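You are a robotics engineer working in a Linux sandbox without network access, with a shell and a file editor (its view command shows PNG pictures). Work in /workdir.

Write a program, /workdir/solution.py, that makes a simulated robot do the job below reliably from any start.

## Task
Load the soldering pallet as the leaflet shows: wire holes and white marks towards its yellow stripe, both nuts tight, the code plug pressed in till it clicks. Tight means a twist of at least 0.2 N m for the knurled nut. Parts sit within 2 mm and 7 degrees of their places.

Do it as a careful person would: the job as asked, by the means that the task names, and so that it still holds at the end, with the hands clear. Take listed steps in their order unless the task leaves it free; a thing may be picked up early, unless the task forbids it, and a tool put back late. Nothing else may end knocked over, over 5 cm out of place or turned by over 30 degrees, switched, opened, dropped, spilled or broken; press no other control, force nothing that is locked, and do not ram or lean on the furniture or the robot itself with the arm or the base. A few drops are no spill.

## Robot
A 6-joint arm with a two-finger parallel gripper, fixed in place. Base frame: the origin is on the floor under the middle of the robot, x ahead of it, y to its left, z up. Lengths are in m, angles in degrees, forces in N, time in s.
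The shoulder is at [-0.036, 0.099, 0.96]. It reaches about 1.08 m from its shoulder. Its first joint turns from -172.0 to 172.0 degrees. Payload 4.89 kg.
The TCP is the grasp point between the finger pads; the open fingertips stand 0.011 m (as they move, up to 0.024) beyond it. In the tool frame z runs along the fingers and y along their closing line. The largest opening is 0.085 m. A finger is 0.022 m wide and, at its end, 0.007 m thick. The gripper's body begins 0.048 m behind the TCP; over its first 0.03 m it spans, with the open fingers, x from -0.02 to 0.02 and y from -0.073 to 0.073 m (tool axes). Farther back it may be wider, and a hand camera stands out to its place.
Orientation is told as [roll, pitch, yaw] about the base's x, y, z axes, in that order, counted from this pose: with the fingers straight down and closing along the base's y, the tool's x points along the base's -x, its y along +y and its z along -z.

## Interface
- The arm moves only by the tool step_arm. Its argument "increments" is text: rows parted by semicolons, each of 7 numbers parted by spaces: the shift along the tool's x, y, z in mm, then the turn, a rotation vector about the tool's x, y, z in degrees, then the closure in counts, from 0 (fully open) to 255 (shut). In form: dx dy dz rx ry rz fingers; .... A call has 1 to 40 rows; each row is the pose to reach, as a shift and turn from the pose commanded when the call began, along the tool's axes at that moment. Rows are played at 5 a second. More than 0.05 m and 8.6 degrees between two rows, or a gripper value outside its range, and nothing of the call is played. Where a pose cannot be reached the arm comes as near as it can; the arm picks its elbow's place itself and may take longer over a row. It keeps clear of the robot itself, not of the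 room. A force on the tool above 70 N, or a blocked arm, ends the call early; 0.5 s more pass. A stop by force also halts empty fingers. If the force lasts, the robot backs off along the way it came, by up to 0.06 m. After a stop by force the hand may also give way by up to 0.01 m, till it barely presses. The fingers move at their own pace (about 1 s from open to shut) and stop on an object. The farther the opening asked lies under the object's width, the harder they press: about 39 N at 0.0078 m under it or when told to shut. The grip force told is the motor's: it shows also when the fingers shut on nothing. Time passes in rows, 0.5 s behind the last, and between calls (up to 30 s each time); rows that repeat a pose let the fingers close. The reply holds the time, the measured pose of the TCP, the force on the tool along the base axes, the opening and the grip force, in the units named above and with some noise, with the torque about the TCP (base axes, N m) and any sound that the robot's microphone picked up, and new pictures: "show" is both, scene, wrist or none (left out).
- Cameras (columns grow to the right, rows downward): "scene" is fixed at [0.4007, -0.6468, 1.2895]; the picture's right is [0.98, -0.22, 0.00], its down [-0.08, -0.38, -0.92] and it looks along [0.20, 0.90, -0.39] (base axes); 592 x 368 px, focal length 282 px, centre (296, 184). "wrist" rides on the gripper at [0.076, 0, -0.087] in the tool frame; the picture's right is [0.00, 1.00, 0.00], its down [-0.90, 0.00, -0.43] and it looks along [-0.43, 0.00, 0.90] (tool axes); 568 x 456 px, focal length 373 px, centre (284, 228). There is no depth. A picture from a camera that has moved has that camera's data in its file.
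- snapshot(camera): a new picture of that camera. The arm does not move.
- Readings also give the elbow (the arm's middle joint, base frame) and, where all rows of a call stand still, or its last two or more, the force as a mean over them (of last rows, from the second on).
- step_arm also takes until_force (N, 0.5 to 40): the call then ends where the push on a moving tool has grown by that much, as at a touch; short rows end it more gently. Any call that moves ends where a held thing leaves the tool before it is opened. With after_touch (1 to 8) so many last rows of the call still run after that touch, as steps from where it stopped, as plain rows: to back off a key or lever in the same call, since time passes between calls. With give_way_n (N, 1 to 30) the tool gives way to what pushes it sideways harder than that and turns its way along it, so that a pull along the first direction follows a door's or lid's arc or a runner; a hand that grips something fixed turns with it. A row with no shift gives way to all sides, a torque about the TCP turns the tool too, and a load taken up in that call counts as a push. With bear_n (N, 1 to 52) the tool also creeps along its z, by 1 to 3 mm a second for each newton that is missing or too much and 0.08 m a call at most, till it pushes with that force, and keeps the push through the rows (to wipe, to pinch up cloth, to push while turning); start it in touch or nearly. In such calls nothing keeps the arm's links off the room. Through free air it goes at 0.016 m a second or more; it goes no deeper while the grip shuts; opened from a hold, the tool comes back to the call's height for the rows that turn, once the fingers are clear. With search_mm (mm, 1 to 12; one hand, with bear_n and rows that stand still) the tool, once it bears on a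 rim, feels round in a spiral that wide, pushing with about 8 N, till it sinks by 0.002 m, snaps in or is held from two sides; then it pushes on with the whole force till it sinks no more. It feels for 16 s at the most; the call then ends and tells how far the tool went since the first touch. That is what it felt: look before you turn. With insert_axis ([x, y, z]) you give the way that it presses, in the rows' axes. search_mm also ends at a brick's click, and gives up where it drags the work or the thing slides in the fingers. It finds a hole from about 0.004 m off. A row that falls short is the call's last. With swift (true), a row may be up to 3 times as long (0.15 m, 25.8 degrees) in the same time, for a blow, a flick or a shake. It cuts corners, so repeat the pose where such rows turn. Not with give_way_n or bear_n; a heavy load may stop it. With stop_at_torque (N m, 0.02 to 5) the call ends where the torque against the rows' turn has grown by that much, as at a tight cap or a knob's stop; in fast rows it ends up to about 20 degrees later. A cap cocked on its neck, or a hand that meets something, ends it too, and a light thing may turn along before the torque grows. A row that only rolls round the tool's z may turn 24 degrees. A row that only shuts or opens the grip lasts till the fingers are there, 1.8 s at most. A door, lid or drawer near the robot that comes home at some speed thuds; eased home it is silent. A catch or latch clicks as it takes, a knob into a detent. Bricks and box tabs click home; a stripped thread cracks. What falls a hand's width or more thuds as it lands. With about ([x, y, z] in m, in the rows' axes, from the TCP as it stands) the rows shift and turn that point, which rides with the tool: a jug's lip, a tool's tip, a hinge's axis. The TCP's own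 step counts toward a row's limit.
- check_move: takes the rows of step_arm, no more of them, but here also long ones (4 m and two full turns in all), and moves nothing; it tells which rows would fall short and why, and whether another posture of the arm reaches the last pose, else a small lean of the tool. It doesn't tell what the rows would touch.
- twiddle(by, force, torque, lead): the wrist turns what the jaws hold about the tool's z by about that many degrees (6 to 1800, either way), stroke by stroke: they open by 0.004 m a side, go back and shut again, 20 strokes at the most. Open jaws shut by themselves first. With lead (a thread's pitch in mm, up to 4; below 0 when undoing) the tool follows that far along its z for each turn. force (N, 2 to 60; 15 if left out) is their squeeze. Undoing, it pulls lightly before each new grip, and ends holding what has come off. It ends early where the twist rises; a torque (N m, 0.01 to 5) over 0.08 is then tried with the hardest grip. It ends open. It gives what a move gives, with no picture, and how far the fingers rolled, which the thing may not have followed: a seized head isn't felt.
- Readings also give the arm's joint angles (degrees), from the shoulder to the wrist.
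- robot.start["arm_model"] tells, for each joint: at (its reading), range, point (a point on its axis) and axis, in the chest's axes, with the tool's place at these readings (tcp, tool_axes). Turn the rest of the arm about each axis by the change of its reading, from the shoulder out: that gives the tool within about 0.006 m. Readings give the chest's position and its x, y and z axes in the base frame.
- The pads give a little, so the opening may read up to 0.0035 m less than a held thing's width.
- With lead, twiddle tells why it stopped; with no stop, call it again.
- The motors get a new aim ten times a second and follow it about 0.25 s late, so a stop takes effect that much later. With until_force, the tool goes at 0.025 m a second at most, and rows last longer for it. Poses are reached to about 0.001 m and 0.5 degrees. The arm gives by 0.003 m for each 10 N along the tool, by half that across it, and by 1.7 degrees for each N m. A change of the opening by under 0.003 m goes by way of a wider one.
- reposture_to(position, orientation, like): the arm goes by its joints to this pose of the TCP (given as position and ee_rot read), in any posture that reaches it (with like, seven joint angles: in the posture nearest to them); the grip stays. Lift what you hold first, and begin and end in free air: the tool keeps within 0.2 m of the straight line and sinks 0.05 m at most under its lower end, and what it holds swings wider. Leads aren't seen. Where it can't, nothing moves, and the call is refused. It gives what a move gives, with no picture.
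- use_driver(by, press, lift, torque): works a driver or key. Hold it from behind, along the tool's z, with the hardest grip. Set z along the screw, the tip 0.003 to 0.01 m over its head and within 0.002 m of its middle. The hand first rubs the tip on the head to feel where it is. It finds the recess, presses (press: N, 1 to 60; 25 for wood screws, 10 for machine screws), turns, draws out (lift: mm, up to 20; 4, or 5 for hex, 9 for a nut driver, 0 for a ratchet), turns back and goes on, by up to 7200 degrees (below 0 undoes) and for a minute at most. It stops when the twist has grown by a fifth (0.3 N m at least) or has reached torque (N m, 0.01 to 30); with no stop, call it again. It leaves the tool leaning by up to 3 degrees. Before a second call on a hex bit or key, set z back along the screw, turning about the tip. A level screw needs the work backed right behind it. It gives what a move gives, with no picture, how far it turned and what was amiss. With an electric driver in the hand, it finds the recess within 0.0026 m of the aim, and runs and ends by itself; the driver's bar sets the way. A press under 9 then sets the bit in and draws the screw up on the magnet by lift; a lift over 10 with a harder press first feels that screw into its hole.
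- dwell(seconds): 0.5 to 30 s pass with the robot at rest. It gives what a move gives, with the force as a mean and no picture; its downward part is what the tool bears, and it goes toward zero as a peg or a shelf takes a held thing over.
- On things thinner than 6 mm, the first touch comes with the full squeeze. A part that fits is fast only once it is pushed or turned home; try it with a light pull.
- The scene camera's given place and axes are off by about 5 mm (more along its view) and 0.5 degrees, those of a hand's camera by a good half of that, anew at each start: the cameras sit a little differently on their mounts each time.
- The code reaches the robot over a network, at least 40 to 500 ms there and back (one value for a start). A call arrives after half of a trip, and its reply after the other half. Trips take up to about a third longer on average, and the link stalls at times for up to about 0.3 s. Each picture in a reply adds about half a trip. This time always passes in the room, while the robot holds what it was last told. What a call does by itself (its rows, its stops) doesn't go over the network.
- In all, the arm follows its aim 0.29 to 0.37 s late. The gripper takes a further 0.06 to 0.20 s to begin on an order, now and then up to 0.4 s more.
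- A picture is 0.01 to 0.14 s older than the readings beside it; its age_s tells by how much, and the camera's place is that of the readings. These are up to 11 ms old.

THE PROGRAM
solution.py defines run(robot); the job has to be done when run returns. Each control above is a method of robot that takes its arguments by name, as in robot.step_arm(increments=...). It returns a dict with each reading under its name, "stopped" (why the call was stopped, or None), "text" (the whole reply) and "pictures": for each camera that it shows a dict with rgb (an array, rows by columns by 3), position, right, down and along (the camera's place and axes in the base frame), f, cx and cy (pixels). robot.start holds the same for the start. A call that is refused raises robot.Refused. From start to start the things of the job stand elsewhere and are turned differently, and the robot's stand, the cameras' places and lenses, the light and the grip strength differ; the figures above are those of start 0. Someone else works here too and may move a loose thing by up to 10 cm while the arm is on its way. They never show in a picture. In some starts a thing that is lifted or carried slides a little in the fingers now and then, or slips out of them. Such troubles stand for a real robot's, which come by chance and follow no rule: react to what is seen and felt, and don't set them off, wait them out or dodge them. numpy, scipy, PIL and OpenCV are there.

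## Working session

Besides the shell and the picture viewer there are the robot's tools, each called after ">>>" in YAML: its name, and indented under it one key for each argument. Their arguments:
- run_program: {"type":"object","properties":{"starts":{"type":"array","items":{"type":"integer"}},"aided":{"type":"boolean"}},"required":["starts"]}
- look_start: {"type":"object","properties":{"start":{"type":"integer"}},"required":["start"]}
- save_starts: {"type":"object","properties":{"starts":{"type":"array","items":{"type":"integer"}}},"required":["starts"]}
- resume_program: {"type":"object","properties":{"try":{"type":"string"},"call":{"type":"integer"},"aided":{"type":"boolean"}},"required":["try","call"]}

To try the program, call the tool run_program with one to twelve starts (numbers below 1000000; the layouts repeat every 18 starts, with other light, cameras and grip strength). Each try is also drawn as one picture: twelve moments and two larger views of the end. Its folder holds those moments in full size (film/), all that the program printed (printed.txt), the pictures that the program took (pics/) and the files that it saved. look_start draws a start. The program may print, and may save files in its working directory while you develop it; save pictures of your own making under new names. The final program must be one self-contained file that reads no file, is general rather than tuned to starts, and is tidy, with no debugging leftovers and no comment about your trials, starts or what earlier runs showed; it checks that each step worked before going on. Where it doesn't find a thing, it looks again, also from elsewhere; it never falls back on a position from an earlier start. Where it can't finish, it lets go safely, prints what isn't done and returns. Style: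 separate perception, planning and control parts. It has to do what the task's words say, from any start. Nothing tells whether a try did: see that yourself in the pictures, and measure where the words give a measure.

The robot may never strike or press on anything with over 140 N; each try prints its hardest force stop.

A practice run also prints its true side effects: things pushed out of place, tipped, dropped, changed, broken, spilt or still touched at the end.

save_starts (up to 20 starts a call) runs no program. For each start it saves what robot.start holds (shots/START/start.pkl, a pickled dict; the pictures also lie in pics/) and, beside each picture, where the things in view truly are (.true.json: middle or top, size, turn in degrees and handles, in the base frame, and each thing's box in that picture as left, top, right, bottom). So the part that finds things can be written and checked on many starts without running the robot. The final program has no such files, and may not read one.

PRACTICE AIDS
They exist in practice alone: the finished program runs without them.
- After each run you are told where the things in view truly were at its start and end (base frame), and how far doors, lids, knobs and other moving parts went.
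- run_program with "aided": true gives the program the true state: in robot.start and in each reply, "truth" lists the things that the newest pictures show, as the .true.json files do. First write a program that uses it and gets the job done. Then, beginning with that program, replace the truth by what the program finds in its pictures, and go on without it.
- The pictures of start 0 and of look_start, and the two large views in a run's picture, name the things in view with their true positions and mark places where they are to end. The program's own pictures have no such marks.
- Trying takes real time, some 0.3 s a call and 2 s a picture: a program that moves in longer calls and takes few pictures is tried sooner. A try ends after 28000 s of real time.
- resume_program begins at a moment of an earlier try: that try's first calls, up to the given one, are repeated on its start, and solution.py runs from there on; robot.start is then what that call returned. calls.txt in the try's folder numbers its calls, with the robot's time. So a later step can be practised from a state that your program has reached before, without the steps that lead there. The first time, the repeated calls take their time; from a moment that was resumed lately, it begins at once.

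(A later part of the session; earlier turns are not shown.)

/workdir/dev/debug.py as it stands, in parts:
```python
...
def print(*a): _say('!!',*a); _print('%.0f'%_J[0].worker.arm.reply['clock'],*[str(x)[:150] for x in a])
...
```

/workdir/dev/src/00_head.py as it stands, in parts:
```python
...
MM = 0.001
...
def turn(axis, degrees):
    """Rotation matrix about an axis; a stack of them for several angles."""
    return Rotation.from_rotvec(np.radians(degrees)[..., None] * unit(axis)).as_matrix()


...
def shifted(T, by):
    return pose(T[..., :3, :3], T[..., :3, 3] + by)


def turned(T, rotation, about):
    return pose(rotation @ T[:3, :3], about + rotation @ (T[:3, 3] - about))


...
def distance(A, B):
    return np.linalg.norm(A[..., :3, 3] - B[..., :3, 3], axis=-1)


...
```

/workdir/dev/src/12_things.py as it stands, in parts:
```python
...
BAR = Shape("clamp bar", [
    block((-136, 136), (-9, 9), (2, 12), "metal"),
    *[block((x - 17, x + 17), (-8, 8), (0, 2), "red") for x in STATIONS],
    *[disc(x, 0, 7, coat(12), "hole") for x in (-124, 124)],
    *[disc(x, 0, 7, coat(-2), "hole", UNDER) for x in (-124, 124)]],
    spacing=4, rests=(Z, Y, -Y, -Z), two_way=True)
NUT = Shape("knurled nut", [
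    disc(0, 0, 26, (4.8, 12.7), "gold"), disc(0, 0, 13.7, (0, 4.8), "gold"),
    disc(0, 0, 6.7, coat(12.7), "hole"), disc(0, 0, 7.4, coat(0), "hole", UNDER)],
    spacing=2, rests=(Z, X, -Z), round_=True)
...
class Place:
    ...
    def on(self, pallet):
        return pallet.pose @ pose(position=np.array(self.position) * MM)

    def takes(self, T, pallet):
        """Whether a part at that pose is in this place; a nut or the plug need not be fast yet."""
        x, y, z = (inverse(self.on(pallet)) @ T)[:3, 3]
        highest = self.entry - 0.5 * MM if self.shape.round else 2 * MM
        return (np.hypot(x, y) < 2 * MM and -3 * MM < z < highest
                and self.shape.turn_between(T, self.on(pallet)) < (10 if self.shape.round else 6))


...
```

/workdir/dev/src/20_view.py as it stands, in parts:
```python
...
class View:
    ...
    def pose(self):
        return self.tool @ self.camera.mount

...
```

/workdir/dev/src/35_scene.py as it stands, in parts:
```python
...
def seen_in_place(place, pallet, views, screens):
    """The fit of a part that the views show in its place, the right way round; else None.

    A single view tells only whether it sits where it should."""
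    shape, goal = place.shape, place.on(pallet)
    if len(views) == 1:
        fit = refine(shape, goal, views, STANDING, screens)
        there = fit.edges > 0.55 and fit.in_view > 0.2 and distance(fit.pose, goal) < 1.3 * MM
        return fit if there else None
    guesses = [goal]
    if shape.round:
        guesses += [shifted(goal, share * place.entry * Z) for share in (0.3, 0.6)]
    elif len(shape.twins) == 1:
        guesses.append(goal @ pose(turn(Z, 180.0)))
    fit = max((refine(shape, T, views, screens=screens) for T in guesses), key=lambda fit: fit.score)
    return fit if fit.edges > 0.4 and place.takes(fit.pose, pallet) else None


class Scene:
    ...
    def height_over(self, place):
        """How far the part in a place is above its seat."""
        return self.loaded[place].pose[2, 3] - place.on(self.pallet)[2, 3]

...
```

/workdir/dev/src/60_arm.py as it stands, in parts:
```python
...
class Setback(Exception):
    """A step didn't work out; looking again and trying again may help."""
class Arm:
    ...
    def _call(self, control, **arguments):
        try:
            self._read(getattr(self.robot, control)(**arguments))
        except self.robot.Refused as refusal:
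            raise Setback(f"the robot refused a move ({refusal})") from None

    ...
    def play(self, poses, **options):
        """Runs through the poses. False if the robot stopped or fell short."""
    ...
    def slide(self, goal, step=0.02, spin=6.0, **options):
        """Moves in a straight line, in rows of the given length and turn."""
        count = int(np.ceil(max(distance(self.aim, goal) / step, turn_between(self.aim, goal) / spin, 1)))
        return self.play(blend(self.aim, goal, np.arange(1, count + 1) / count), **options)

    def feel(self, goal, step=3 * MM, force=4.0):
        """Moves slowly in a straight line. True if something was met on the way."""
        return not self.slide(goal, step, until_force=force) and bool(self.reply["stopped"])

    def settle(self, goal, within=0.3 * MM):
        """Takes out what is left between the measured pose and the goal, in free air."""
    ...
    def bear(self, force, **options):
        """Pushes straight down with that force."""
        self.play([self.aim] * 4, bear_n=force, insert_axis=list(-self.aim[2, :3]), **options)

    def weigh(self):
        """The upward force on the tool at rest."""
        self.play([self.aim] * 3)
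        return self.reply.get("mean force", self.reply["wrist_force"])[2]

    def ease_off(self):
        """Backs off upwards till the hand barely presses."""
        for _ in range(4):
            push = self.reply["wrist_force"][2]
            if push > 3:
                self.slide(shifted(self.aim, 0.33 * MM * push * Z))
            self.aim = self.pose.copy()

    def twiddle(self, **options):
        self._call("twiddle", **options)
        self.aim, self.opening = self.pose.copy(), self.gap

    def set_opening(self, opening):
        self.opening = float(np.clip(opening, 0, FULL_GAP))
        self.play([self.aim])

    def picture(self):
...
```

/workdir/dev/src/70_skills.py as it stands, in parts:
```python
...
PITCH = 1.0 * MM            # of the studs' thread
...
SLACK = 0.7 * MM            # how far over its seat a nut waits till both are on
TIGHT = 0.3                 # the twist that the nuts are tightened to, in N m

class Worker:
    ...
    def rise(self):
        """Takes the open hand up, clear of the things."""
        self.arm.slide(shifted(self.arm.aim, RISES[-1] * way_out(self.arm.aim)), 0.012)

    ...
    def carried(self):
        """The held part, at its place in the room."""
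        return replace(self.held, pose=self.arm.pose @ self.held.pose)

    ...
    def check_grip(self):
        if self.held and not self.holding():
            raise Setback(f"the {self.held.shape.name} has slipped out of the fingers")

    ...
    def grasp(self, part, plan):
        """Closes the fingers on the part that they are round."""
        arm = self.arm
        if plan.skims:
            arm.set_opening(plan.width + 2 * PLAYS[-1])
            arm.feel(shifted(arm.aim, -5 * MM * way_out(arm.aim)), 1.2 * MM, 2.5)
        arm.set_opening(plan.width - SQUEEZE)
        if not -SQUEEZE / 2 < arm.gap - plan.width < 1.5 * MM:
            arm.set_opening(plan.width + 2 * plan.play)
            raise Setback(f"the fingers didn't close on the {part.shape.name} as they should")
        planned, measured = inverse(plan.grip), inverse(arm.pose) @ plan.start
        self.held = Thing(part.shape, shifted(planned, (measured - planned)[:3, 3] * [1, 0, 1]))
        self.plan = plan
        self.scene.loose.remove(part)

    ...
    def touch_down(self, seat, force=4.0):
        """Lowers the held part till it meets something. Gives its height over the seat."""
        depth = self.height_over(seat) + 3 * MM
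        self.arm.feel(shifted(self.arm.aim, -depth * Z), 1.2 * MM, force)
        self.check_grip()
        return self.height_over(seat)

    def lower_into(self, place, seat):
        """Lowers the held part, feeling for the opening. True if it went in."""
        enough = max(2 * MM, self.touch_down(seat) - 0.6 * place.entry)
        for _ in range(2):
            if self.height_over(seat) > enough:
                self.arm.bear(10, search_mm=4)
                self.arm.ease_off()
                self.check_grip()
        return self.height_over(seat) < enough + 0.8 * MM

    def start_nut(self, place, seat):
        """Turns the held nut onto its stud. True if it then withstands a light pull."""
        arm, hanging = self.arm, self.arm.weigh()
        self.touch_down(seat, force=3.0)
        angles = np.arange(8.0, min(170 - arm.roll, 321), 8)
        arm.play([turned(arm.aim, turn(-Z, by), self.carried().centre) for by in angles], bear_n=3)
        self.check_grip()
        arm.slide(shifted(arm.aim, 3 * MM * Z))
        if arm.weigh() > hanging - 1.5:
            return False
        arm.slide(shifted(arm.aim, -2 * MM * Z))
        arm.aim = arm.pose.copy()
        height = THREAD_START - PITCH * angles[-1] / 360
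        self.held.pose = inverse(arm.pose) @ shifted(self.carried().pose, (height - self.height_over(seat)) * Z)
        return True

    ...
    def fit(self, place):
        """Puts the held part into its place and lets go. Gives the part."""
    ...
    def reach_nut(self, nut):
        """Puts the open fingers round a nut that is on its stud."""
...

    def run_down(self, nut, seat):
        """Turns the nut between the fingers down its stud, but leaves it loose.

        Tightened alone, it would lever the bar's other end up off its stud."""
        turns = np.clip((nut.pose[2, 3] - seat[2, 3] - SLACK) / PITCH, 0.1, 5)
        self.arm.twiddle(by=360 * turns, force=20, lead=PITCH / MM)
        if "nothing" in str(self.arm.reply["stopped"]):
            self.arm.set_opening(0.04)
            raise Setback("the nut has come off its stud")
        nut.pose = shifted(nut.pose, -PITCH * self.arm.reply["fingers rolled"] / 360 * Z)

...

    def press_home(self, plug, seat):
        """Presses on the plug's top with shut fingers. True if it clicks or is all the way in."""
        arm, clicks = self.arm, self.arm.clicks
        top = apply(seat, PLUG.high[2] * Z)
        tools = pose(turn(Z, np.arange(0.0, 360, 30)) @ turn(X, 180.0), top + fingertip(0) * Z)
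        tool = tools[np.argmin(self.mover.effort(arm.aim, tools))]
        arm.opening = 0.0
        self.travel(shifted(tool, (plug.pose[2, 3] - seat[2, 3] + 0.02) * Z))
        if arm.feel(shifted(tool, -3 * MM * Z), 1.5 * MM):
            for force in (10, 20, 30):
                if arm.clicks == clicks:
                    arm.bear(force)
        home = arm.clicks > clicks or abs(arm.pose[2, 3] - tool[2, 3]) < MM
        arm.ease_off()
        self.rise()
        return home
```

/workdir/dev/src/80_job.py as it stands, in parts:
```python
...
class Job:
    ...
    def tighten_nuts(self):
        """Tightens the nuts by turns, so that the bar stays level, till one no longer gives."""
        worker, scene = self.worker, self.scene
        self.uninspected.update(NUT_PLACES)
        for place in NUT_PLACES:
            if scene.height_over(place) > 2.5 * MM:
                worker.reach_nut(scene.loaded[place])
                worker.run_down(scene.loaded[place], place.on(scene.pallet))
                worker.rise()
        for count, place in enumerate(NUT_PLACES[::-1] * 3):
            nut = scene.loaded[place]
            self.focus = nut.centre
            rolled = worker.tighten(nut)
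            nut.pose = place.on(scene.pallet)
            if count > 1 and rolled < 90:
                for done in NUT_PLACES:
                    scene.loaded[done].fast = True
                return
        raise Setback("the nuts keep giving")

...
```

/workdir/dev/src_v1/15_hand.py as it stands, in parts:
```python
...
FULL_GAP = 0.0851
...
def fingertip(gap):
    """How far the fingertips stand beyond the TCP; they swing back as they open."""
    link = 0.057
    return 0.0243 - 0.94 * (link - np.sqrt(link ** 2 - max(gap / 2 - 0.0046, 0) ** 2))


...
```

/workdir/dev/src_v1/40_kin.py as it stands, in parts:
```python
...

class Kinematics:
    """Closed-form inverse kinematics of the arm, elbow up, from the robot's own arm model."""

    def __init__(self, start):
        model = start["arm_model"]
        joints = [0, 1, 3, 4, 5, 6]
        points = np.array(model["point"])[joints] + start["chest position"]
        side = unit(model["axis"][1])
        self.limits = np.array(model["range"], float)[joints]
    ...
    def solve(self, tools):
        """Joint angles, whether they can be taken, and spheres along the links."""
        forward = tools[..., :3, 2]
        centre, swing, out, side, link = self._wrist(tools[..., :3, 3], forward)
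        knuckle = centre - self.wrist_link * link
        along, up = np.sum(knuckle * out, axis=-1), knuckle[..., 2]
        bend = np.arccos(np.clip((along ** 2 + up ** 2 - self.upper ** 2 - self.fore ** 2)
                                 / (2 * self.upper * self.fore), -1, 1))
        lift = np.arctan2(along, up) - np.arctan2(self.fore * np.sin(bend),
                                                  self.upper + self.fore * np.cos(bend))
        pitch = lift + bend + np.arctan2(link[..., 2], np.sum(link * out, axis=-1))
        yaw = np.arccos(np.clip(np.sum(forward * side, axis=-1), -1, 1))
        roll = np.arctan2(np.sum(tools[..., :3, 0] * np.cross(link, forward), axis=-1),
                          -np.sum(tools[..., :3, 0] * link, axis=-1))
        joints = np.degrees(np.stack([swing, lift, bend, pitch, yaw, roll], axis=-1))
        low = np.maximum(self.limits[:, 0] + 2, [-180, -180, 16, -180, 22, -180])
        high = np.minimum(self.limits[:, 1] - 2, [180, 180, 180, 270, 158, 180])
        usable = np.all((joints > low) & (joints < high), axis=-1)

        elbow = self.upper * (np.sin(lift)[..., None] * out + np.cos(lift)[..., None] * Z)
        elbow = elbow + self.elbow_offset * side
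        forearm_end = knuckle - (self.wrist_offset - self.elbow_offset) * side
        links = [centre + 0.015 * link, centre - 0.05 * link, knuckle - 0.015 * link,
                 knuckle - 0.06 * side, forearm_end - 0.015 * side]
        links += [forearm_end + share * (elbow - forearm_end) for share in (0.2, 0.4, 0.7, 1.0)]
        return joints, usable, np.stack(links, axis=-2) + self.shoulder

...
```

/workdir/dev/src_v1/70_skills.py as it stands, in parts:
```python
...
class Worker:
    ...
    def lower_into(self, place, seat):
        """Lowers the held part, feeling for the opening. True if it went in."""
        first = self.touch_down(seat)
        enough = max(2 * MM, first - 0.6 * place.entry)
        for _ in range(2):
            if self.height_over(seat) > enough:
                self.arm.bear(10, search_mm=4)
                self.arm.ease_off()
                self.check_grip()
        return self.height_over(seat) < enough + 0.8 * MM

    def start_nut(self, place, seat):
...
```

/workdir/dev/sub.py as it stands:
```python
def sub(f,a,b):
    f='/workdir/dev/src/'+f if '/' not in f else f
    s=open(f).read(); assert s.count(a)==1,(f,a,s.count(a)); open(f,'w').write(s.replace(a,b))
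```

```bash
cd /workdir; grep -n -v -E "in hand|touch|eased" runs/013_start6/log.txt | cut -c1-200 | sed -n '48,110p'; sed -n 1,220p dev/src/10_shapes.py | grep -n -A75 "^class Shape"
```

```text
72:   568  over off(-0.9 0.0 11.6) [-0.1 -0.3 -0.0] F[0.6, -0.6, 0.3] gap 46.2
74:   572  let go off(-0.5 -0.4 -0.1) [0.0 -0.3 -0.0] F[0.4, 0.7, -0.4] gap 46.2
75:   577  in place board v[65] e0.93 a0.81 w0.98 (-0.5 -0.4 0.0) [0.0 -0.0 0.0]  true:(0.1 -0.2 -0.2) tilt 0/0 yaw -90.0/-90.0
76:   596 identify board v[66, 67, 68] lead 0.21 e0.94 a0.60 at (-157.8 79.4 13.6) tilt 0  true:(0.2 0.2 -0.4) tilt 0/0 yaw -93.0/-92.6
77:   596  pick D  c1.0 w46 tip(0.0 0.0 -4.3) tilt 0>0 play 7/4
78:   622  lifted gap 46.1 grip 19
81:   634  over off(-0.1 0.1 11.1) [0.2 0.1 -0.1] F[-0.7, -1.2, -0.4] gap 46.1
83:   638  let go off(-0.4 -0.3 0.2) [0.1 0.1 -0.1] F[0.0, -0.4, 0.9] gap 46.1
84:   644  in place board v[72] e0.95 a0.83 w0.98 (-0.3 -0.4 0.0) [0.0 -0.0 0.0]  true:(0.0 -0.2 -0.2) tilt 0/0 yaw -90.0/-90.0
85:   662 identify board v[73, 74, 75] lead 0.20 e0.91 a0.70 at (-165.2 -80.5 13.8) tilt 0  true:(-0.2 0.3 -0.2) tilt 0/0 yaw -93.0/-92.6
86:   662  pick D  c1.0 w46 tip(0.0 0.0 -4.3) tilt 0>0 play 7/4
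87:   686  lifted gap 46.1 grip 19
90:   698  over off(0.1 0.6 11.9) [0.0 -0.0 0.2] F[-0.3, 0.0, 1.4] gap 46.1
92:   701  let go off(0.1 0.1 0.3) [-0.1 -0.0 0.1] F[-0.2, -0.8, 0.9] gap 46.1
93:   706  in place board v[79] e0.91 a0.79 w0.99 (0.0 0.4 0.0) [0.0 0.0 0.1]  true:(-0.0 -0.2 -0.2) tilt 0/0 yaw -90.0/-90.0
94:   722  in place board v[80, 81, 82] e0.90 a0.76 w0.98 (-0.5 -0.3 0.2) [0.3 0.1 -0.0]  true:(0.0 -0.4 -0.2) tilt 0/0 yaw -90.0/-90.0
95:   722  in place board v[80, 81, 82] e0.90 a0.77 w0.98 (-0.0 0.2 0.3) [0.5 0.2 -0.0]  true:(0.0 -0.4 -0.2) tilt 0/0 yaw -90.0/-90.0
96:   722  in place board v[80, 81, 82] e0.90 a0.75 w0.98 (-0.6 -0.2 0.1) [0.1 -0.1 0.0]  true:(0.0 -0.4 -0.2) tilt 0/0 yaw -90.0/-90.0
97:   738 identify clamp bar v[83, 84, 85] lead 0.26 e0.79 a0.70 at (-163.3 -317.4 19.6) tilt 28  true:(-0.3 0.2 -0.4) tilt 30/28 yaw 115.0/-65.0
98:   738  pick D  c1.8 w18 tip(0.0 0.0 6.2) tilt 28>0 play 7/4
99:   765  lifted gap 17.9 grip 20
102:   782  over off(-0.6 0.5 20.4) [-0.4 -0.2 -0.2] F[0.8, -0.1, -0.9] gap 17.9
106:   789  let go off(-0.3 -0.9 0.6) [-0.3 -0.1 -0.2] F[0.5, -0.5, 1.1] gap 17.9
107:   794  NOT in place clamp bar v[89] e0.89 a0.99 w0.79 (2.1 -0.5 -0.0) [-0.0 0.0 -0.1]  true:(1.0 -1.4 -0.4) tilt 0/0 yaw -90.0/-90.0
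108:   813 identify clamp bar v[90, 91, 92] lead 0.37 e0.87 a0.67 at (-5.7 1.0 38.8) tilt 0  true:(0.4 -0.3 -0.2) tilt 0/0 yaw -90.0/-90.0
109:   831  in place clamp bar v[93, 94, 95] e0.78 a0.60 w0.88 (-1.1 -1.1 0.7) [-2.8 -0.0 -0.0]  true:(0.9 -1.5 -0.4) tilt 0/0 yaw -90.0/-90.0
110:   848 identify knurled nut v[96, 97, 98] lead 0.36 e0.80 a0.70 at (-122.8 -152.6 5.7) tilt 0  true:(0.2 -0.2 -0.3) tilt 0/0 yaw -127.0/-34.8
111:   848  pick D  c0.2 w26 tip(-0.0 0.0 4.6) tilt 0>0 play 7/4
112:   870  lifted gap 26.0 grip 19
113:   874   STOP stopped in row 12: the held thing left the tool; the commanded pose is now the measured one [-0.9, 0.3, -0.5]
114:   874 !! Setback: the knurled nut has slipped out of the fingers.
115:   896 stock v101-104 nut:1.69 plug:1.37 nut:1.92 missing []
116:   912   pallet moved (-0.3 0.0 0.0) [-0.0 -0.0 0.0]
117:   912  in place clamp bar v[105, 106, 107] e0.80 a0.60 w0.89 (-1.4 -1.2 0.7) [-3.4 -0.1 -0.1]  true:(1.0 -1.2 -0.4) tilt 0/0 yaw -90.0/-90.0
118:   927 identify knurled nut v[108, 109, 110] lead 0.31 NONE  true:(15.8 72.8 -6.4) tilt 102/78 yaw 81.0/-104.5
119:   927 !! Setback: the knurled nut is not where it was thought to be.
120:   951 stock v112-115 nut:1.69 plug:1.37 nut:0.93 missing []
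121:   970  in place clamp bar v[116, 117, 118] e0.81 a0.62 w0.89 (-1.3 -1.3 0.8) [-3.9 -0.0 -0.0]  true:(1.1 -1.3 -0.4) tilt 0/0 yaw -90.0/-90.0
122:   986 identify knurled nut v[119, 120, 121] lead 0.42 e0.88 a0.88 at (116.1 -115.7 6.0) tilt 0  true:(0.2 0.1 0.0) tilt 0/0 yaw -162.0/-24.4
123:   986  pick D  c0.2 w26 tip(-0.0 0.0 4.6) tilt 0>0 play 7/4
124:  1011  lifted gap 26.1 grip 18
127:  1026  over off(0.8 -0.5 9.3) [0.2 -0.2 -0.5] F[0.0, 0.8, 0.1] gap 26.1
128:  1026    truth [('bar', 0.436, 0.773, -90.0, 0), ('nut', 0.558, 0.794, -1.0, 0)]
129:  1029   weigh -0.2 roll -142 off(0.8 -0.5 9.3) [0.2 -0.2 -0.5] F[-0.4, -0.2, -0.3] gap 26.1
131:  1044   weigh -5.0 roll 170 off(-0.6 0.9 4.6) [0.4 0.2 47.7] F[-1.0, 6.2, -4.7] gap 26.1
132:  1045   started True
133:  1045    truth [('bar', 0.435, 0.773, -90.0, 0), ('nut', 0.559, 0.79, 45.0, 0)]
134:  1045  let go off(-0.5 1.0 5.1) [0.3 0.0 47.7] F[-1.8, 3.7, -1.7] gap 26.1
135:  1112   twiddle 1596 z 76.2 roll 149  F[-0.2, 0.0, 0.5] gap 39.0 None fingers rolled: 880.0 | strokes: 6
136:  1112    truth [('bar', 0.435, 0.773, -90.0, 0), ('nut', 0.559, 0.787, -115.0, 0)]
137:  1117  in place knurled nut v[128] e0.65 a0.64 w0.96 (0.4 0.2 -0.0) [-0.0 0.0 -2.4]  true:(-0.9 -0.3 -3.1) tilt 0/0 yaw -115.0/-90.0
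138:  1137 identify knurled nut v[129, 130, 131] lead 0.01 NONE 
139:  1137 !! Setback: the knurled nut is not where it was thought to be.
140:  1161 stock v133-136 plug:1.37 nut:1.14 missing []
141:  1179 identify knurled nut v[137, 138, 139] lead 0.06 NONE 
142:  1179 !! Setback: the knurled nut is not where it was thought to be.
143:  1202 stock v141-144 plug:1.37 nut:1.51 missing []
144:  1218 identify knurled nut v[145, 146, 147] lead 0.01 NONE 
145:  1218 !! Setback: the knurled nut is not where it was thought to be.
146:  1242 stock v149-152 plug:1.37 nut:1.71 missing []
147:  1261 identify knurled nut v[153, 154, 155] lead 0.13 NONE 
148:  1261 !! Setback: the knurled nut is not where it was thought to be.
149:  1286 stock v157-160 plug:1.37 missing ['knurled nut']
97:class Shape:
98-    """What a kind of thing looks like, and the ways that it can lie."""
99-
100-    def __init__(self, name, prisms, spacing, rests=(Z,), round_=False, two_way=False):
101-        self.name, self.prisms, self.spacing = name, prisms, spacing * MM
102-        self.rests, self.round = np.array(rests, float), round_
103-        self.twins = pose(turn(Z, np.arange(0.0, 360, 15 if round_ else 180 if two_way else 360)))
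104-        self.solids = [prism for prism in prisms if not prism.flat]
105-        self.bulk = self.solids[0]
106-        self.corners = np.vstack([solid.corners for solid in self.solids])
107-        self.low, self.high = self.corners.min(axis=0), self.corners.max(axis=0)
108-        self.middle = (self.low + self.high) / 2
109-        self.radius = np.linalg.norm(self.corners - self.middle, axis=1).max()
110-
111-    def _bare(self, points, owner):
112-        bare = np.ones(len(points), bool)
113-        for prism in self.prisms:
114-            if prism is not owner:
115-                bare &= prism.depth(points) < 0
116-        return bare
117-
118-    @cached_property
119-    def spots(self):
120-        found = []
121-        for prism in self.prisms:
122-            for corners, normal in prism.faces()[:1 if prism.flat else None]:
123-                points, area = face_grid(corners, normal, self.spacing)
124-                for point in points[self._bare(points + 0.01 * MM * normal, prism)]:
125-                    found.append((point, normal, area, prism.paint))
126-        return Spots(*map(np.array, zip(*found)))
127-
128-    @cached_property
129-    def edges(self):
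130-        found = []
131-        for prism in self.prisms:
132-            top, bottom, faces = prism.ring(prism.high), prism.ring(prism.low), prism.faces()
133-            up, sides = faces[0][1], [normal for _, normal in faces[2:]]
134-            lines = []
135-            for i, side in enumerate(sides):
136-                lines.append((top[i - 1], top[i], up, up if prism.flat else side))
137-                if not prism.flat:
138-                    lines.append((bottom[i], bottom[i - 1], -up, side))
139-                    lines.append((top[i - 1], bottom[i - 1], side, sides[i - 1]))
140-            for a, b, first, second in lines:
141-                count = max(1, round(np.linalg.norm(b - a) / self.spacing))
142-                points = a + (b - a) * ((np.arange(count) + 0.5) / count)[:, None]
143-                outside = points + 0.01 * MM * (first + second)
144-                for point in points[self._bare(outside, prism)]:
145-                    found.append((point, unit(b - a), (first, second), prism.paint))
146-        return Edges(*map(np.array, zip(*found)))
147-
148-    def turn_between(self, A, B):
149-        """How differently two poses are turned, as far as that shows."""
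150-        if self.round:
151-            return angle(A[:3, 2], B[:3, 2])
152-        return min(turn_between(A @ twin, B) for twin in self.twins)
153-
154-    def nearest_rest(self, T):
155-        """Of the directions that the shape can lie with upwards, the steepest at that pose."""
156-        ups = self.rests @ T[:3, :3].T
157-        if self.round:
158-            ups[1] = unit(Z - T[2, 2] * T[:3, 2] + 1e-9 * X)
159-        return ups[np.argmin(angle(ups, Z))]
160-
161-    def hides(self, points, eye):
162-        """Whether points in the shape's frame are hidden from the eye by the shape."""
163-        hidden = np.zeros(len(points), bool)
164-        rays = unit(points - eye)
165-        for solid in self.solids:
166-            centre, radius = solid.sphere
167-            near = (rays @ (centre - eye)) ** 2 > (centre - eye) @ (centre - eye) - radius ** 2
168-            if near.any():
169-                hidden[near] |= solid.blocks(points[near], eye)
170-        return hidden
171-
172-
```

```bash
cd /workdir/dev; cp -r src src_v2; cat > tmp.py <<'EOF'
from sub import sub
# --- kinematics
sub('40_kin.py',"usable = np.all((joints > low) & (joints < high), axis=-1)","usable = np.all((joints > low) & (joints < high), axis=-1) & (along > NEAREST_WRIST)")
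sub('40_kin.py','class Kinematics:','NEAREST_WRIST = 0.185       # any nearer to the first joint\'s axis, the arm meets the robot\'s body\n\n\nclass Kinematics:')
# --- arm
sub('60_arm.py','''    def twiddle(self, **options):
        self._call("twiddle", **options)
        self.aim, self.opening = self.pose.copy(), self.gap

    def set_opening(self, opening):
        self.opening = float(np.clip(opening, 0, FULL_GAP))
        self.play([self.aim])
''','''    def spin(self, by, step=23.0, **options):
        """Rolls the tool about its z, in rows of the given turn. Gives how far it rolled."""
        before, count = self.roll, int(abs(by) / step) + 1
        self.play(self.aim @ pose(turn(Z, np.r_[1:count + 1, count] * by / count)), **options)
        return self.roll - before

    def set_opening(self, opening, **options):
        self.opening = float(np.clip(opening, 0, FULL_GAP))
        self.play([self.aim], **options)
''')
sub('70_skills.py','''        enough = max(2 * MM, self.touch_down(seat) - 0.6 * place.entry)
        for _ in range(2):
            if self.height_over(seat) > enough:
                self.arm.bear(10, search_mm=4)
                self.arm.ease_off()
                self.check_grip()
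        return self.height_over(seat) < enough + 0.8 * MM
''','''        first = self.touch_down(seat)
        entered = max(3.5 * MM, first - 0.6 * place.entry)
        for _ in range(2):
            if self.height_over(seat) > entered:
                self.push(10, search_mm=4)
        if entered >= first > 1.2 * MM:
            self.push(8)
        return self.height_over(seat) < entered
''')
sub('70_skills.py','''    def lower_into(self''','''    def push(self, force, **options):
        """Pushes the held part down, and eases off again."""
        self.arm.bear(force, **options)
        self.arm.ease_off()
        self.check_grip()

    def lower_into(self''')
sub('70_skills.py','''        arm, hanging = self.arm, self.arm.weigh()
        self.touch_down(seat, force=3.0)
        angles = np.arange(8.0, min(170 - arm.roll, 321), 8)
        arm.play([turned(arm.aim, turn(-Z, by), self.carried().centre) for by in angles], bear_n=3)
        self.check_grip()
        arm.slide(shifted(arm.aim, 3 * MM * Z))
        if arm.weigh() > hanging - 1.5:
            return False
        arm.slide(shifted(arm.aim, -2 * MM * Z))
        arm.aim = arm.pose.copy()
''','''        arm = self.arm
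        self.touch_down(seat, force=3.0)
        angles = np.arange(8.0, min(ROLL_RANGE - arm.roll, 321), 8)
        arm.play([turned(arm.aim, turn(-Z, by), self.carried().centre) for by in angles], bear_n=3)
        arm.slide(shifted(arm.aim, MM * Z))
        caught = arm.feel(shifted(arm.aim, 6 * MM * Z), 1.2 * MM, 4.0)
        self.check_grip()
        if not caught:
            return False
        arm.aim = arm.pose.copy()
''')
s=open('src/70_skills.py').read()
a=s.index('    def run_down(self'); b=s.index('    def press_home(')
s=s[:a]+'''    def stroke(self, by, torque, step=23.0):
        """Winds the open fingers back, grips the nut, turns it and lets go.

        Gives how far the fingers rolled, and whether the twist rose to that torque."""
        arm = self.arm
        if arm.roll + by > ROLL_RANGE:
            arm.spin(max(ROLL_RANGE - by, -ROLL_RANGE) - arm.roll)
        arm.set_opening(0.0)
        gripped = abs(arm.gap - NUT_WIDTH) < 3 * MM
        rolled = arm.spin(min(by, ROLL_RANGE - arm.roll), step, stop_at_torque=torque) if gripped else 0
        resisted = "torque" in str(arm.reply["stopped"])
        arm.set_opening(NUT_WIDTH + 8 * MM)
        if not gripped:
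            raise Setback("the nut is not between the fingers")
        return rolled, resisted

    def screw(self, nut, seat, by):
        """Turns the nut between the open fingers so far down, or till it meets the bar. True then."""
        arm = self.arm
        arm.settle(shifted(arm.aim, (seat[2, 3] + 3.5 * MM + fingertip(NUT_WIDTH) - arm.aim[2, 3]) * Z), MM)
        strokes = int(np.ceil(by / (2 * ROLL_RANGE)))
        for _ in range(strokes):
            rolled, resisted = self.stroke(by / strokes, SNUG)
            nut.pose = shifted(nut.pose, -PITCH * rolled / 360 * Z)
            if resisted:
                return True
        return False

    def run_down(self, nut, seat):
        """Turns the nut between the open fingers down its stud, but leaves it loose.

        Tightened alone, it would lever the bar's other end up off its stud."""
        self.screw(nut, seat, 360 * (nut.pose[2, 3] - seat[2, 3] - SLACK) / PITCH)

    def tighten(self, nut, seat):
        """Turns a nut till it is tight. Gives how far it went down."""
        self.reach_nut(nut)
        before = nut.pose[2, 3]
        tight = self.screw(nut, seat, 1300) and any(self.stroke(45, torque, 8)[1] for torque in TIGHT)
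        self.rise()
        if not tight:
            raise Setback("the nut doesn't get tight")
        return before - nut.pose[2, 3]

'''+s[b:]
s=s.replace("TIGHT = 0.3                 # the twist that the nuts are tightened to, in N m","SNUG = 0.14                 # the twist that shows that a nut has met the bar, in N m\nTIGHT = (0.3, 0.25, 0.22)   # the twists that are tried in turn; weak fingers slip before the first\nNUT_WIDTH = 2 * NUT.high[0]\nROLL_RANGE = 168.0          # how far the last joint is turned either way")
open('src/70_skills.py','w').write(s)
sub('80_job.py','''            nut = scene.loaded[place]
            self.focus = nut.centre
            rolled = worker.tighten(nut)
            nut.pose = place.on(scene.pallet)
            if count > 1 and rolled < 90:
''','''            nut = scene.loaded[place]
            self.focus = nut.centre
            given = worker.tighten(nut, place.on(scene.pallet))
            nut.pose = place.on(scene.pallet)
            if count > 1 and given < PITCH / 4:
''')
# --- tolerances
sub('12_things.py',"np.hypot(x, y) < 2 * MM and","np.hypot(x, y) < 3 * MM and")
sub('35_scene.py',"        there = fit.edges > 0.55 and fit.in_view > 0.2 and distance(fit.pose, goal) < 1.3 * MM\n","        near_enough = distance(fit.pose, goal) < (2.5 if shape is BAR else 1.3) * MM\n        there = fit.edges > 0.55 and fit.in_view > 0.2 and near_enough\n")
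sub('35_scene.py',"        near_enough = distance(fit.pose, goal) < (2.5 if shape is BAR else 1.3) * MM\n        there = fit.edges > 0.55 and fit.in_view > 0.2 and near_enough\n        return fit if there else None\n","        close = distance(fit.pose, goal) < (2.5 if shape is BAR else 1.3) * MM\n        return fit if close and fit.edges > 0.55 and fit.in_view > 0.2 else None\n")
EOF
python3 tmp.py; python3 -c "
import sys; sys.path.insert(0,'.')
from lib import *
print(NUT.high,NUT.low)"; sed -n 172,220p src/10_shapes.py; cat lib.py | head -40; cat t_survey.py
```

```text
[0.013  0.013  0.0127] [-0.013 -0.013  0.   ]

@dataclass(eq=False)
class Thing:
    """A shape at a place."""
    shape: Shape
    pose: np.ndarray
    merit: float = 0.0      # how well the pictures bear it out
    fast: bool = False      # a nut that is tight, or a plug that has clicked

    @property
    def centre(self):
        return apply(self.pose, self.shape.middle)

    @property
    def corners(self):
        return apply(self.pose, self.shape.corners)

    def hides(self, points, eye):
        back = inverse(self.pose)
        return self.shape.hides(apply(back, points), apply(back, eye))

    def lies_on(self, other):
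        """Whether this thing is in the way of lifting the other."""
        spots = other.shape.spots
        hidden = self.hides(apply(other.pose, spots.points), other.centre + 5 * Z)
        upward = np.maximum(spots.normals @ other.pose[2, :3], 0) * spots.areas
        return self is not other and upward @ hidden > 25 * MM ** 2

    def depth(self, points):
        """How far points lie inside the thing; below zero outside."""
        local = apply(inverse(self.pose), points)
        return np.max([solid.depth(local) for solid in self.shape.solids], axis=0)


def face_grid(corners, normal, spacing):
    """Evenly spread points on a convex face, and the area that each stands for."""
    along = unit(corners[1] - corners[0])
    axes = np.array([along, np.cross(normal, along)])
    flat = (corners - corners[0]) @ axes.T
    steps = []
    for low, high in zip(flat.min(axis=0), flat.max(axis=0)):
        count = max(1 if len(corners) == 4 else 2, round((high - low) / spacing))
        steps.append(low + (high - low) * (np.arange(count) + 0.5) / count)
    grid = np.array(list(product(*steps)))
    outline = (flat / MM).astype(np.float32)
    grid = grid[[cv2.pointPolygonTest(outline, tuple(point / MM), False) >= 0 for point in grid]]
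    return corners[0] + grid @ axes, cv2.contourArea(outline) * MM ** 2 / len(grid)


import sys,glob,time
sys.path.insert(0,'/workdir/dev')
from pk import *
exec(''.join(open(f).read() for f in sorted(glob.glob('/workdir/dev/src/*.py'))),globals())
SETS=[18,19,20,21,22,23,24,25,26,27,28,29,30,31,14,33,34,17]
def views_of(d):
    cam=Camera(); cam.balance(d['shots']['over0']['pic']['rgb'])
    return cam,{n:View(v['pic'],v['tool'],v['gap'],cam) for n,v in d['shots'].items()}
def paintmap(v):
    out=np.zeros(v.rgb.shape,np.float32)
    for n,c in dict(green=(0,200,0),gold=(0,200,255),red=(0,0,255),brown=(40,70,120),blue=(255,60,0),black=(120,0,120),grey=(90,90,90),metal=(165,165,165)).items():
        out+=v.paint(n)[...,None]*np.array(c,np.float32)
    return (np.clip(out,0,255)*(0.4+0.6*v.clear[...,None])).astype(np.uint8)
def bgrv(v): return np.ascontiguousarray(np.clip(v.rgb[...,::-1],0,255).astype(np.uint8))
def draw(v,shape,T,scale=1,crop=None,col=(255,0,255),im=None,matches=False):
    if im is None:
        im=bgrv(v)
        if scale!=1: im=cv2.resize(im,None,fx=scale,fy=scale,interpolation=cv2.INTER_CUBIC)
    m=match_edges(shape,T,v,2)
    if m:
        px=v.project(apply(T,m.points))
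        for p in px:
            q=((p+.5)*scale-.5)
            cv2.circle(im,(int(round(q[0]*8)),int(round(q[1]*8))),6,col,-1,cv2.LINE_AA,3)
    if crop:
        c=np.round((v.project(apply(T,shape.middle))+.5)*scale).astype(int); s=int(crop*scale)
        im=cv2.copyMakeBorder(im,s,s,s,s,0); c=np.clip(c,0,np.array(im.shape[1::-1])-2*s); im=im[c[1]:c[1]+2*s,c[0]:c[0]+2*s]
    return im
def tr(d,name): return [t for t in d['truth'] if t['name']==name]
def yawof(T): return np.degrees(np.arctan2(T[1,0],T[0,0]))
def rectify(v,T,origin,ex,ey,w,h,res=0.2):
    """plane patch in part frame (mm)"""
    u,vv=np.meshgrid(np.arange(w/res+1)*res,np.arange(h/res+1)*res)
    P=(np.array(origin)+u[...,None]*np.array(ex)+vv[...,None]*np.array(ey))*MM
    px=v.project(apply(T,P.reshape(-1,3))).reshape(u.shape+(2,))
    return lookup(v.rgb,px),lookup(v.clear,px)
def grid(im,x0,y0,res,step=5,flip=False):
    im=np.ascontiguousarray(np.clip(im[...,::-1],0,255).astype(np.uint8))
    for x in np.arange(np.ceil(x0/step)*step,x0+im.shape[1]*res,step):
        c=int(round((x-x0)/res)); cv2.line(im,(c,0),(c,6),(0,255,255),1); cv2.putText(im,'%d'%x,(c-8,18),0,.35,(0,255,255))
from lib import *
import pickle,resource
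cv2.setNumThreads(1)
cal=pickle.load(open('/workdir/data/cal.pkl','rb'))
TN={BAR:'clamp bar',BOARD:'relay board',NUT:'knurled nut',TERMINAL:'screw terminal',RELAY:'cube relay',PLUG:'code plug'}
FN=['clamp parts block','flat parts block','small board rest','plug carton','board case']
sets=[int(a) for a in sys.argv[1:]] or SETS
for s in sets:
    d=dataset(s); cam,V=views_of(d); t0=time.process_time(); msg=[]
    f=find_standing(PALLET,Chart([V['over0']],(0.25,-0.15),(1.05,0.9)))
    e=(f.pose[:2,3]-cal[s][1][:2,3])*1000; msg.append('pallet %.0f %.0f q%.2f'%(*e,f.score))
    P=cal[s][1][:3,3]; cam.mount=cal[s][0]
    vs=[V[n] for n in V if n.startswith('surv')]
    sc=Scene(); sc.pallet=Thing(PALLET,cal[s][1]); sc.leaflets=[find_leaflet(vs+[V['over0']],P+o*Y) for o in (0,-.5)]
    t1=time.process_time(); sc.take_stock(vs)
    for sh,n in zip(FURNISHINGS,FN):
        if not sc.parts(sh): msg.append('NO '+n); continue
        t=tr(d,n); x=sc.parts(sh)[0]
        if t:
            e=np.linalg.norm(x.centre[:2]-t[0]['centre'][:2])*1000; dy=(yawof(x.pose)-t[0]['yaw']+90)%180-90
            if e>2 or abs(dy)>2: msg.append('%s err %.0f %.0f'%(n,e,dy))
    for sh in SIGNS:
        ts=tr(d,TN[sh]); o=[]
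        for x in sc.parts(sh):
            t=min(ts,key=lambda t:np.linalg.norm(x.centre-t['centre'])); e=np.linalg.norm(x.centre-t['centre'])*1000; dt=angle(x.pose[:3,2],Z)-t['tilt']
            o.append('%.1f'%x.merit+('' if e<3 and abs(dt)<8 else '(e%.0f t%.0f)'%(e,dt)))
        msg.append(sh.name.split()[-1][:5]+' '+' '.join(o)+(' MISSING' if sc.missing(sh) else ''))
    ys,xs=np.nonzero(sc.table.extent); msg.append('x>%.0f y<%.0f'%(xs.min()*2-340,ys.max()*2-580))
    print(s,'; '.join(msg),'%.0f+%.0fs'%(t1-t0,time.process_time()-t1),resource.getrusage(0).ru_maxrss//1024,flush=True)
    pickle.dump(([(k.shape.name,k.pose) for k in sc.things],sc.table.bare,sc.table.low,sc.table.high),open('/workdir/data/world_%d.pkl'%s,'wb'))
```

```bash
cd /workdir; for s in 0 1 4 6 9 12 14 15 17; do echo "== $s"; grep -E "stock|!!|GONE|NONE|SKIM" runs/013_start$s/log.txt | grep -v -E "doesn't get tight|pallet wasn't found|cpu" | cut -c1-170 | head -24; done
```

```text
== 0
    52 stock v1-8 bar:1.62 board:1.66 board:1.65 board:1.31 nut:1.83 nut:1.74 terminal:1.83 terminal:1.78 terminal:1.73 relay:1.58 relay:1.54 relay:1.53 plug:1.59 missing
  1499 !! The pallet is loaded.
== 1
    57 stock v1-8 bar:1.45 board:1.69 board:1.67 board:1.63 nut:1.55 nut:1.39 terminal:1.85 terminal:1.71 terminal:1.69 relay:1.53 relay:1.48 relay:1.47 plug:1.61 missing
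  1360 stock v132-135 plug:1.61 missing []
  1876   GONE pallet [150] e0.90 a0.82 view 0.46 (-2.6 -0.4 -0.0)  true:(2.3 0.1 -0.0) tilt 0/0 yaw -93.0/-91.0
  1907   GONE pallet [157] e0.90 a0.81 view 0.53 (-2.9 -0.1 0.0)  true:(2.3 0.1 -0.0) tilt 0/0 yaw -93.0/-91.0
  1938   GONE pallet [164] e0.89 a0.82 view 0.52 (-2.8 -0.2 0.0)  true:(2.3 0.1 -0.0) tilt 0/0 yaw -93.0/-91.0
  1973   GONE pallet [171] e0.90 a0.82 view 0.53 (-2.8 -0.3 -0.0)  true:(2.3 0.1 -0.0) tilt 0/0 yaw -93.0/-91.0
  2006   GONE pallet [178] e0.90 a0.82 view 0.53 (-2.9 -0.2 -0.0)  true:(2.3 0.1 -0.0) tilt 0/0 yaw -93.0/-91.0
  2043   GONE pallet [185] e0.90 a0.83 view 0.53 (-2.8 -0.3 -0.0)  true:(2.3 0.1 -0.0) tilt 0/0 yaw -93.0/-91.0
  2073 !! Not done: a code plug is not in its place; a nut is not tight; a nut is not tight.
== 4
    47 stock v1-8 bar:1.63 board:1.64 board:1.63 board:1.60 nut:1.81 nut:1.68 terminal:1.95 terminal:1.64 terminal:1.51 relay:1.33 relay:1.31 relay:1.28 plug:1.54 missing
   701 !! Setback: the fingers didn't close on the knurled nut as they should.
   718   GONE knurled nut [106, 103, 105, 104] e0.03 a-1.00 view 0.96 (0.3 -1.7 -0.0)  true:(9.2 -53.1 0.1) tilt 0/0 yaw -16.0/-34.6
   718 stock v103-106 nut:1.68 plug:1.54 nut:1.56 missing []
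  1270 stock v139-142 plug:1.54 missing []
  1547 stock v152-155 plug:1.54 missing []
  1849 stock v165-168 plug:1.54 missing []
  2127 stock v178-181 plug:1.54 missing []
  2395   GONE pallet [190] e0.88 a0.77 view 0.53 (-3.2 -0.1 -0.0)  true:(3.4 -0.5 -0.0) tilt 0/0 yaw -93.0/-91.9
  2425   GONE pallet [197] e0.89 a0.78 view 0.57 (-3.0 -0.2 -0.0)  true:(3.4 -0.5 -0.0) tilt 0/0 yaw -93.0/-91.9
  2454   GONE pallet [204] e0.87 a0.78 view 0.56 (-3.3 -0.3 -0.0)  true:(3.4 -0.5 -0.0) tilt 0/0 yaw -93.0/-91.9
  2484   GONE pallet [211] e0.89 a0.78 view 0.57 (-3.1 -0.1 -0.0)  true:(3.4 -0.5 -0.0) tilt 0/0 yaw -93.0/-91.9
  2514   GONE pallet [218] e0.90 a0.78 view 0.57 (-3.0 -0.2 0.0)  true:(3.4 -0.5 -0.0) tilt 0/0 yaw -93.0/-91.9
  2544   GONE pallet [225] e0.90 a0.79 view 0.57 (-3.0 -0.2 -0.0)  true:(3.4 -0.5 -0.0) tilt 0/0 yaw -93.0/-91.9
  2569 !! Not done: a code plug is not in its place; a nut is not tight; a nut is not tight.
== 6
    61 stock v1-8 bar:1.74 board:1.68 board:1.67 board:1.65 nut:1.72 nut:1.69 terminal:1.86 terminal:1.80 terminal:1.79 relay:1.50 relay:1.37 relay:1.28 plug:1.37 missing
   874 !! Setback: the knurled nut has slipped out of the fingers.
   896 stock v101-104 nut:1.69 plug:1.37 nut:1.92 missing []
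   927 identify knurled nut v[108, 109, 110] lead 0.31 NONE  true:(15.8 72.8 -6.4) tilt 102/78 yaw 81.0/-104.5
   927 !! Setback: the knurled nut is not where it was thought to be.
   951 stock v112-115 nut:1.69 plug:1.37 nut:0.93 missing []
  1137 identify knurled nut v[129, 130, 131] lead 0.01 NONE 
  1137 !! Setback: the knurled nut is not where it was thought to be.
  1161 stock v133-136 plug:1.37 nut:1.14 missing []
  1179 identify knurled nut v[137, 138, 139] lead 0.06 NONE 
  1179 !! Setback: the knurled nut is not where it was thought to be.
  1202 stock v141-144 plug:1.37 nut:1.51 missing []
  1218 identify knurled nut v[145, 146, 147] lead 0.01 NONE 
  1218 !! Setback: the knurled nut is not where it was thought to be.
  1242 stock v149-152 plug:1.37 nut:1.71 missing []
  1261 identify knurled nut v[153, 154, 155] lead 0.13 NONE 
  1261 !! Setback: the knurled nut is not where it was thought to be.
  1286 stock v157-160 plug:1.37 missing ['knurled nut']
  1329 stock v161-170 plug:1.37 missing ['knurled nut']
  1371 stock v171-180 plug:1.37 nut:1.49 missing []
  1393 identify knurled nut v[181, 182, 183] lead 0.01 NONE 
  1393 !! Setback: the knurled nut is not where it was thought to be.
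  1419 stock v185-188 plug:1.37 nut:1.18 missing []
  1436 identify knurled nut v[189, 190, 191] lead 0.08 NONE 
== 9
    49 stock v1-8 bar:1.94 board:1.65 board:1.61 board:1.49 nut:1.80 nut:1.80 terminal:1.87 terminal:1.80 terminal:1.73 relay:1.64 relay:1.52 relay:1.48 plug:1.65 missing
   829 !! Setback: there is no free way for the arm.
   867 stock v112-115 nut:1.80 plug:1.65 nut:0.00 missing []
   930 !! Setback: the knurled nut didn't come free.
   948 stock v125-128 plug:1.65 nut:0.00 nut:0.00 missing []
  1019 !! Setback: there was nothing to set the part down on.
  1053 stock v142-145 plug:1.65 nut:0.00 missing []
  1654 !! The pallet is loaded.
== 12
    50 stock v1-8 bar:2.01 board:1.67 board:1.59 board:1.50 nut:1.66 terminal:1.90 terminal:1.87 terminal:1.77 relay:1.59 relay:1.56 relay:1.45 plug:1.39 missing ['knurle
   112 stock v1-23 bar:2.01 board:1.67 board:1.59 board:1.50 nut:1.66 terminal:1.90 terminal:1.87 terminal:1.77 relay:1.59 relay:1.56 relay:1.45 plug:1.39 nut:1.49 missin
  1352 stock v140-143 plug:1.39 missing []
  1635   GONE pallet [152] e0.34 a0.67 view 0.51 (-2.9 -0.3 -0.0)  true:(3.6 -0.2 -0.0) tilt 0/0 yaw -92.0/-89.9
  1667   GONE pallet [159] e0.43 a0.77 view 0.56 (-3.9 0.4 0.0)  true:(3.6 -0.2 -0.0) tilt 0/0 yaw -92.0/-89.9
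  1700   GONE pallet [166] e0.88 a0.78 view 0.56 (-3.6 0.1 -0.0)  true:(3.6 -0.2 -0.0) tilt 0/0 yaw -92.0/-89.9
  1732   GONE pallet [173] e0.86 a0.78 view 0.56 (-3.5 0.2 -0.0)  true:(3.6 -0.2 -0.0) tilt 0/0 yaw -92.0/-89.9
  1764   GONE pallet [180] e0.53 a0.77 view 0.56 (-3.8 0.1 -0.0)  true:(3.6 -0.2 -0.0) tilt 0/0 yaw -92.0/-89.9
  1796   GONE pallet [187] e0.74 a0.77 view 0.56 (-3.7 0.0 -0.0)  true:(3.6 -0.2 -0.0) tilt 0/0 yaw -92.0/-89.9
  1825 !! Not done: a code plug is not in its place; a nut is not tight; a nut is not tight.
== 14
    51 stock v1-8 bar:1.91 board:1.71 board:1.68 board:1.64 nut:1.70 nut:1.67 terminal:1.94 terminal:1.88 terminal:1.62 relay:1.44 relay:1.38 relay:1.35 plug:0.95 missing
  1457 stock v145-148 plug:0.95 missing []
  1739 stock v158-161 plug:0.95 missing []
  2007   GONE pallet [170] e0.89 a0.80 view 0.47 (-2.2 -0.1 0.0)  true:(1.9 -0.3 0.0) tilt 0/0 yaw -92.0/-91.3
  2038   GONE pallet [177] e0.89 a0.82 view 0.56 (-2.3 0.4 0.0)  true:(1.9 -0.3 0.0) tilt 0/0 yaw -92.0/-91.3
  2069   GONE pallet [184] e0.88 a0.81 view 0.56 (-2.0 0.5 -0.0)  true:(1.9 -0.3 0.0) tilt 0/0 yaw -92.0/-91.3
  2100   GONE pallet [191] e0.90 a0.81 view 0.56 (-2.4 0.3 0.0)  true:(1.9 -0.3 0.0) tilt 0/0 yaw -92.0/-91.3
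  2132   GONE pallet [198] e0.88 a0.80 view 0.56 (-2.2 0.5 -0.0)  true:(1.9 -0.3 0.0) tilt 0/0 yaw -92.0/-91.3
  2162   GONE pallet [205] e0.89 a0.80 view 0.56 (-2.1 0.4 0.0)  true:(1.9 -0.3 0.0) tilt 0/0 yaw -92.0/-91.3
  2190 !! Not done: a code plug is not in its place; a nut is not tight; a nut is not tight.
== 15
    50 stock v1-8 bar:1.77 board:1.75 board:1.72 board:1.67 nut:1.79 terminal:1.88 terminal:1.84 terminal:1.62 relay:1.68 relay:1.43 relay:1.33 plug:1.62 missing ['knurle
   111 stock v1-23 bar:1.77 board:1.75 board:1.72 board:1.67 nut:1.79 terminal:1.88 terminal:1.84 terminal:1.62 relay:1.68 relay:1.43 relay:1.33 plug:1.62 nut:1.35 missin
   559  pick D SKIM c4.3 w46 tip(0.0 0.0 1.6) tilt 0>0 play 7/4
   587 !! Setback: the fingers didn't close on the board as they should.
   604 stock v84-87 bar:1.77 board:1.72 board:1.67 nut:1.79 plug:1.62 nut:1.35 board:1.82 missing []
   616  pick D SKIM c4.4 w64 tip(0.0 0.0 1.6) tilt 0>0 play 7/4
   645 !! Setback: the fingers didn't close on the board as they should.
   662 stock v93-96 bar:1.77 board:1.72 board:1.67 nut:1.79 plug:1.62 nut:1.35 board:1.57 missing []
   779  pick D SKIM c5.2 w46 tip(0.0 10.9 3.0) tilt 7>8 play 7/4
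   813 !! Setback: the board has slipped out of the fingers.
   830 stock v116-119 bar:1.77 nut:1.79 plug:1.62 nut:1.35 board:1.66 missing []
   865 stock v120-129 bar:1.77 nut:1.79 plug:1.62 nut:1.35 board:1.27 missing []
   885 identify board v[130, 131, 132] lead 0.01 NONE  true:(-184.4 -359.6 -24.4) tilt 0/157 yaw -90.0/3.5
   885 !! Setback: the board is not where it was thought to be.
   906 stock v134-137 bar:1.77 nut:1.79 plug:1.62 nut:1.35 board:1.03 missing []
   924 identify board v[138, 139, 140] lead 0.04 NONE  true:(-20.0 -55.5 -11.0) tilt 0/65 yaw -90.0/0.0
   924 !! Setback: the board is not where it was thought to be.
   942 stock v142-145 bar:1.77 nut:1.79 plug:1.62 nut:1.35 board:1.33 missing []
   986 stock v149-158 bar:1.77 nut:1.79 plug:1.62 nut:1.35 board:0.94 missing []
  1004 identify board v[159, 160, 161] lead 0.15 NONE  true:(81.4 -377.5 -17.8) tilt 0/0 yaw -90.0/-97.9
  1004 !! Setback: the board is not where it was thought to be.
  1022 stock v163-166 bar:1.77 nut:1.79 plug:1.62 nut:1.35 missing ['board']
  1052 stock v167-176 bar:1.77 nut:1.79 plug:1.62 nut:1.35 board:1.60 missing []
  1071  pick D SKIM c5.2 w46 tip(0.0 -10.9 3.0) tilt 7>7 play 7/4
== 17
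    56 stock v1-8 bar:0.82 board:1.70 board:1.68 board:1.64 nut:1.71 nut:1.62 terminal:1.83 terminal:1.78 terminal:1.72 relay:1.94 relay:1.71 relay:1.51 plug:1.49 missing
  1698 !! The pallet is loaded.
```

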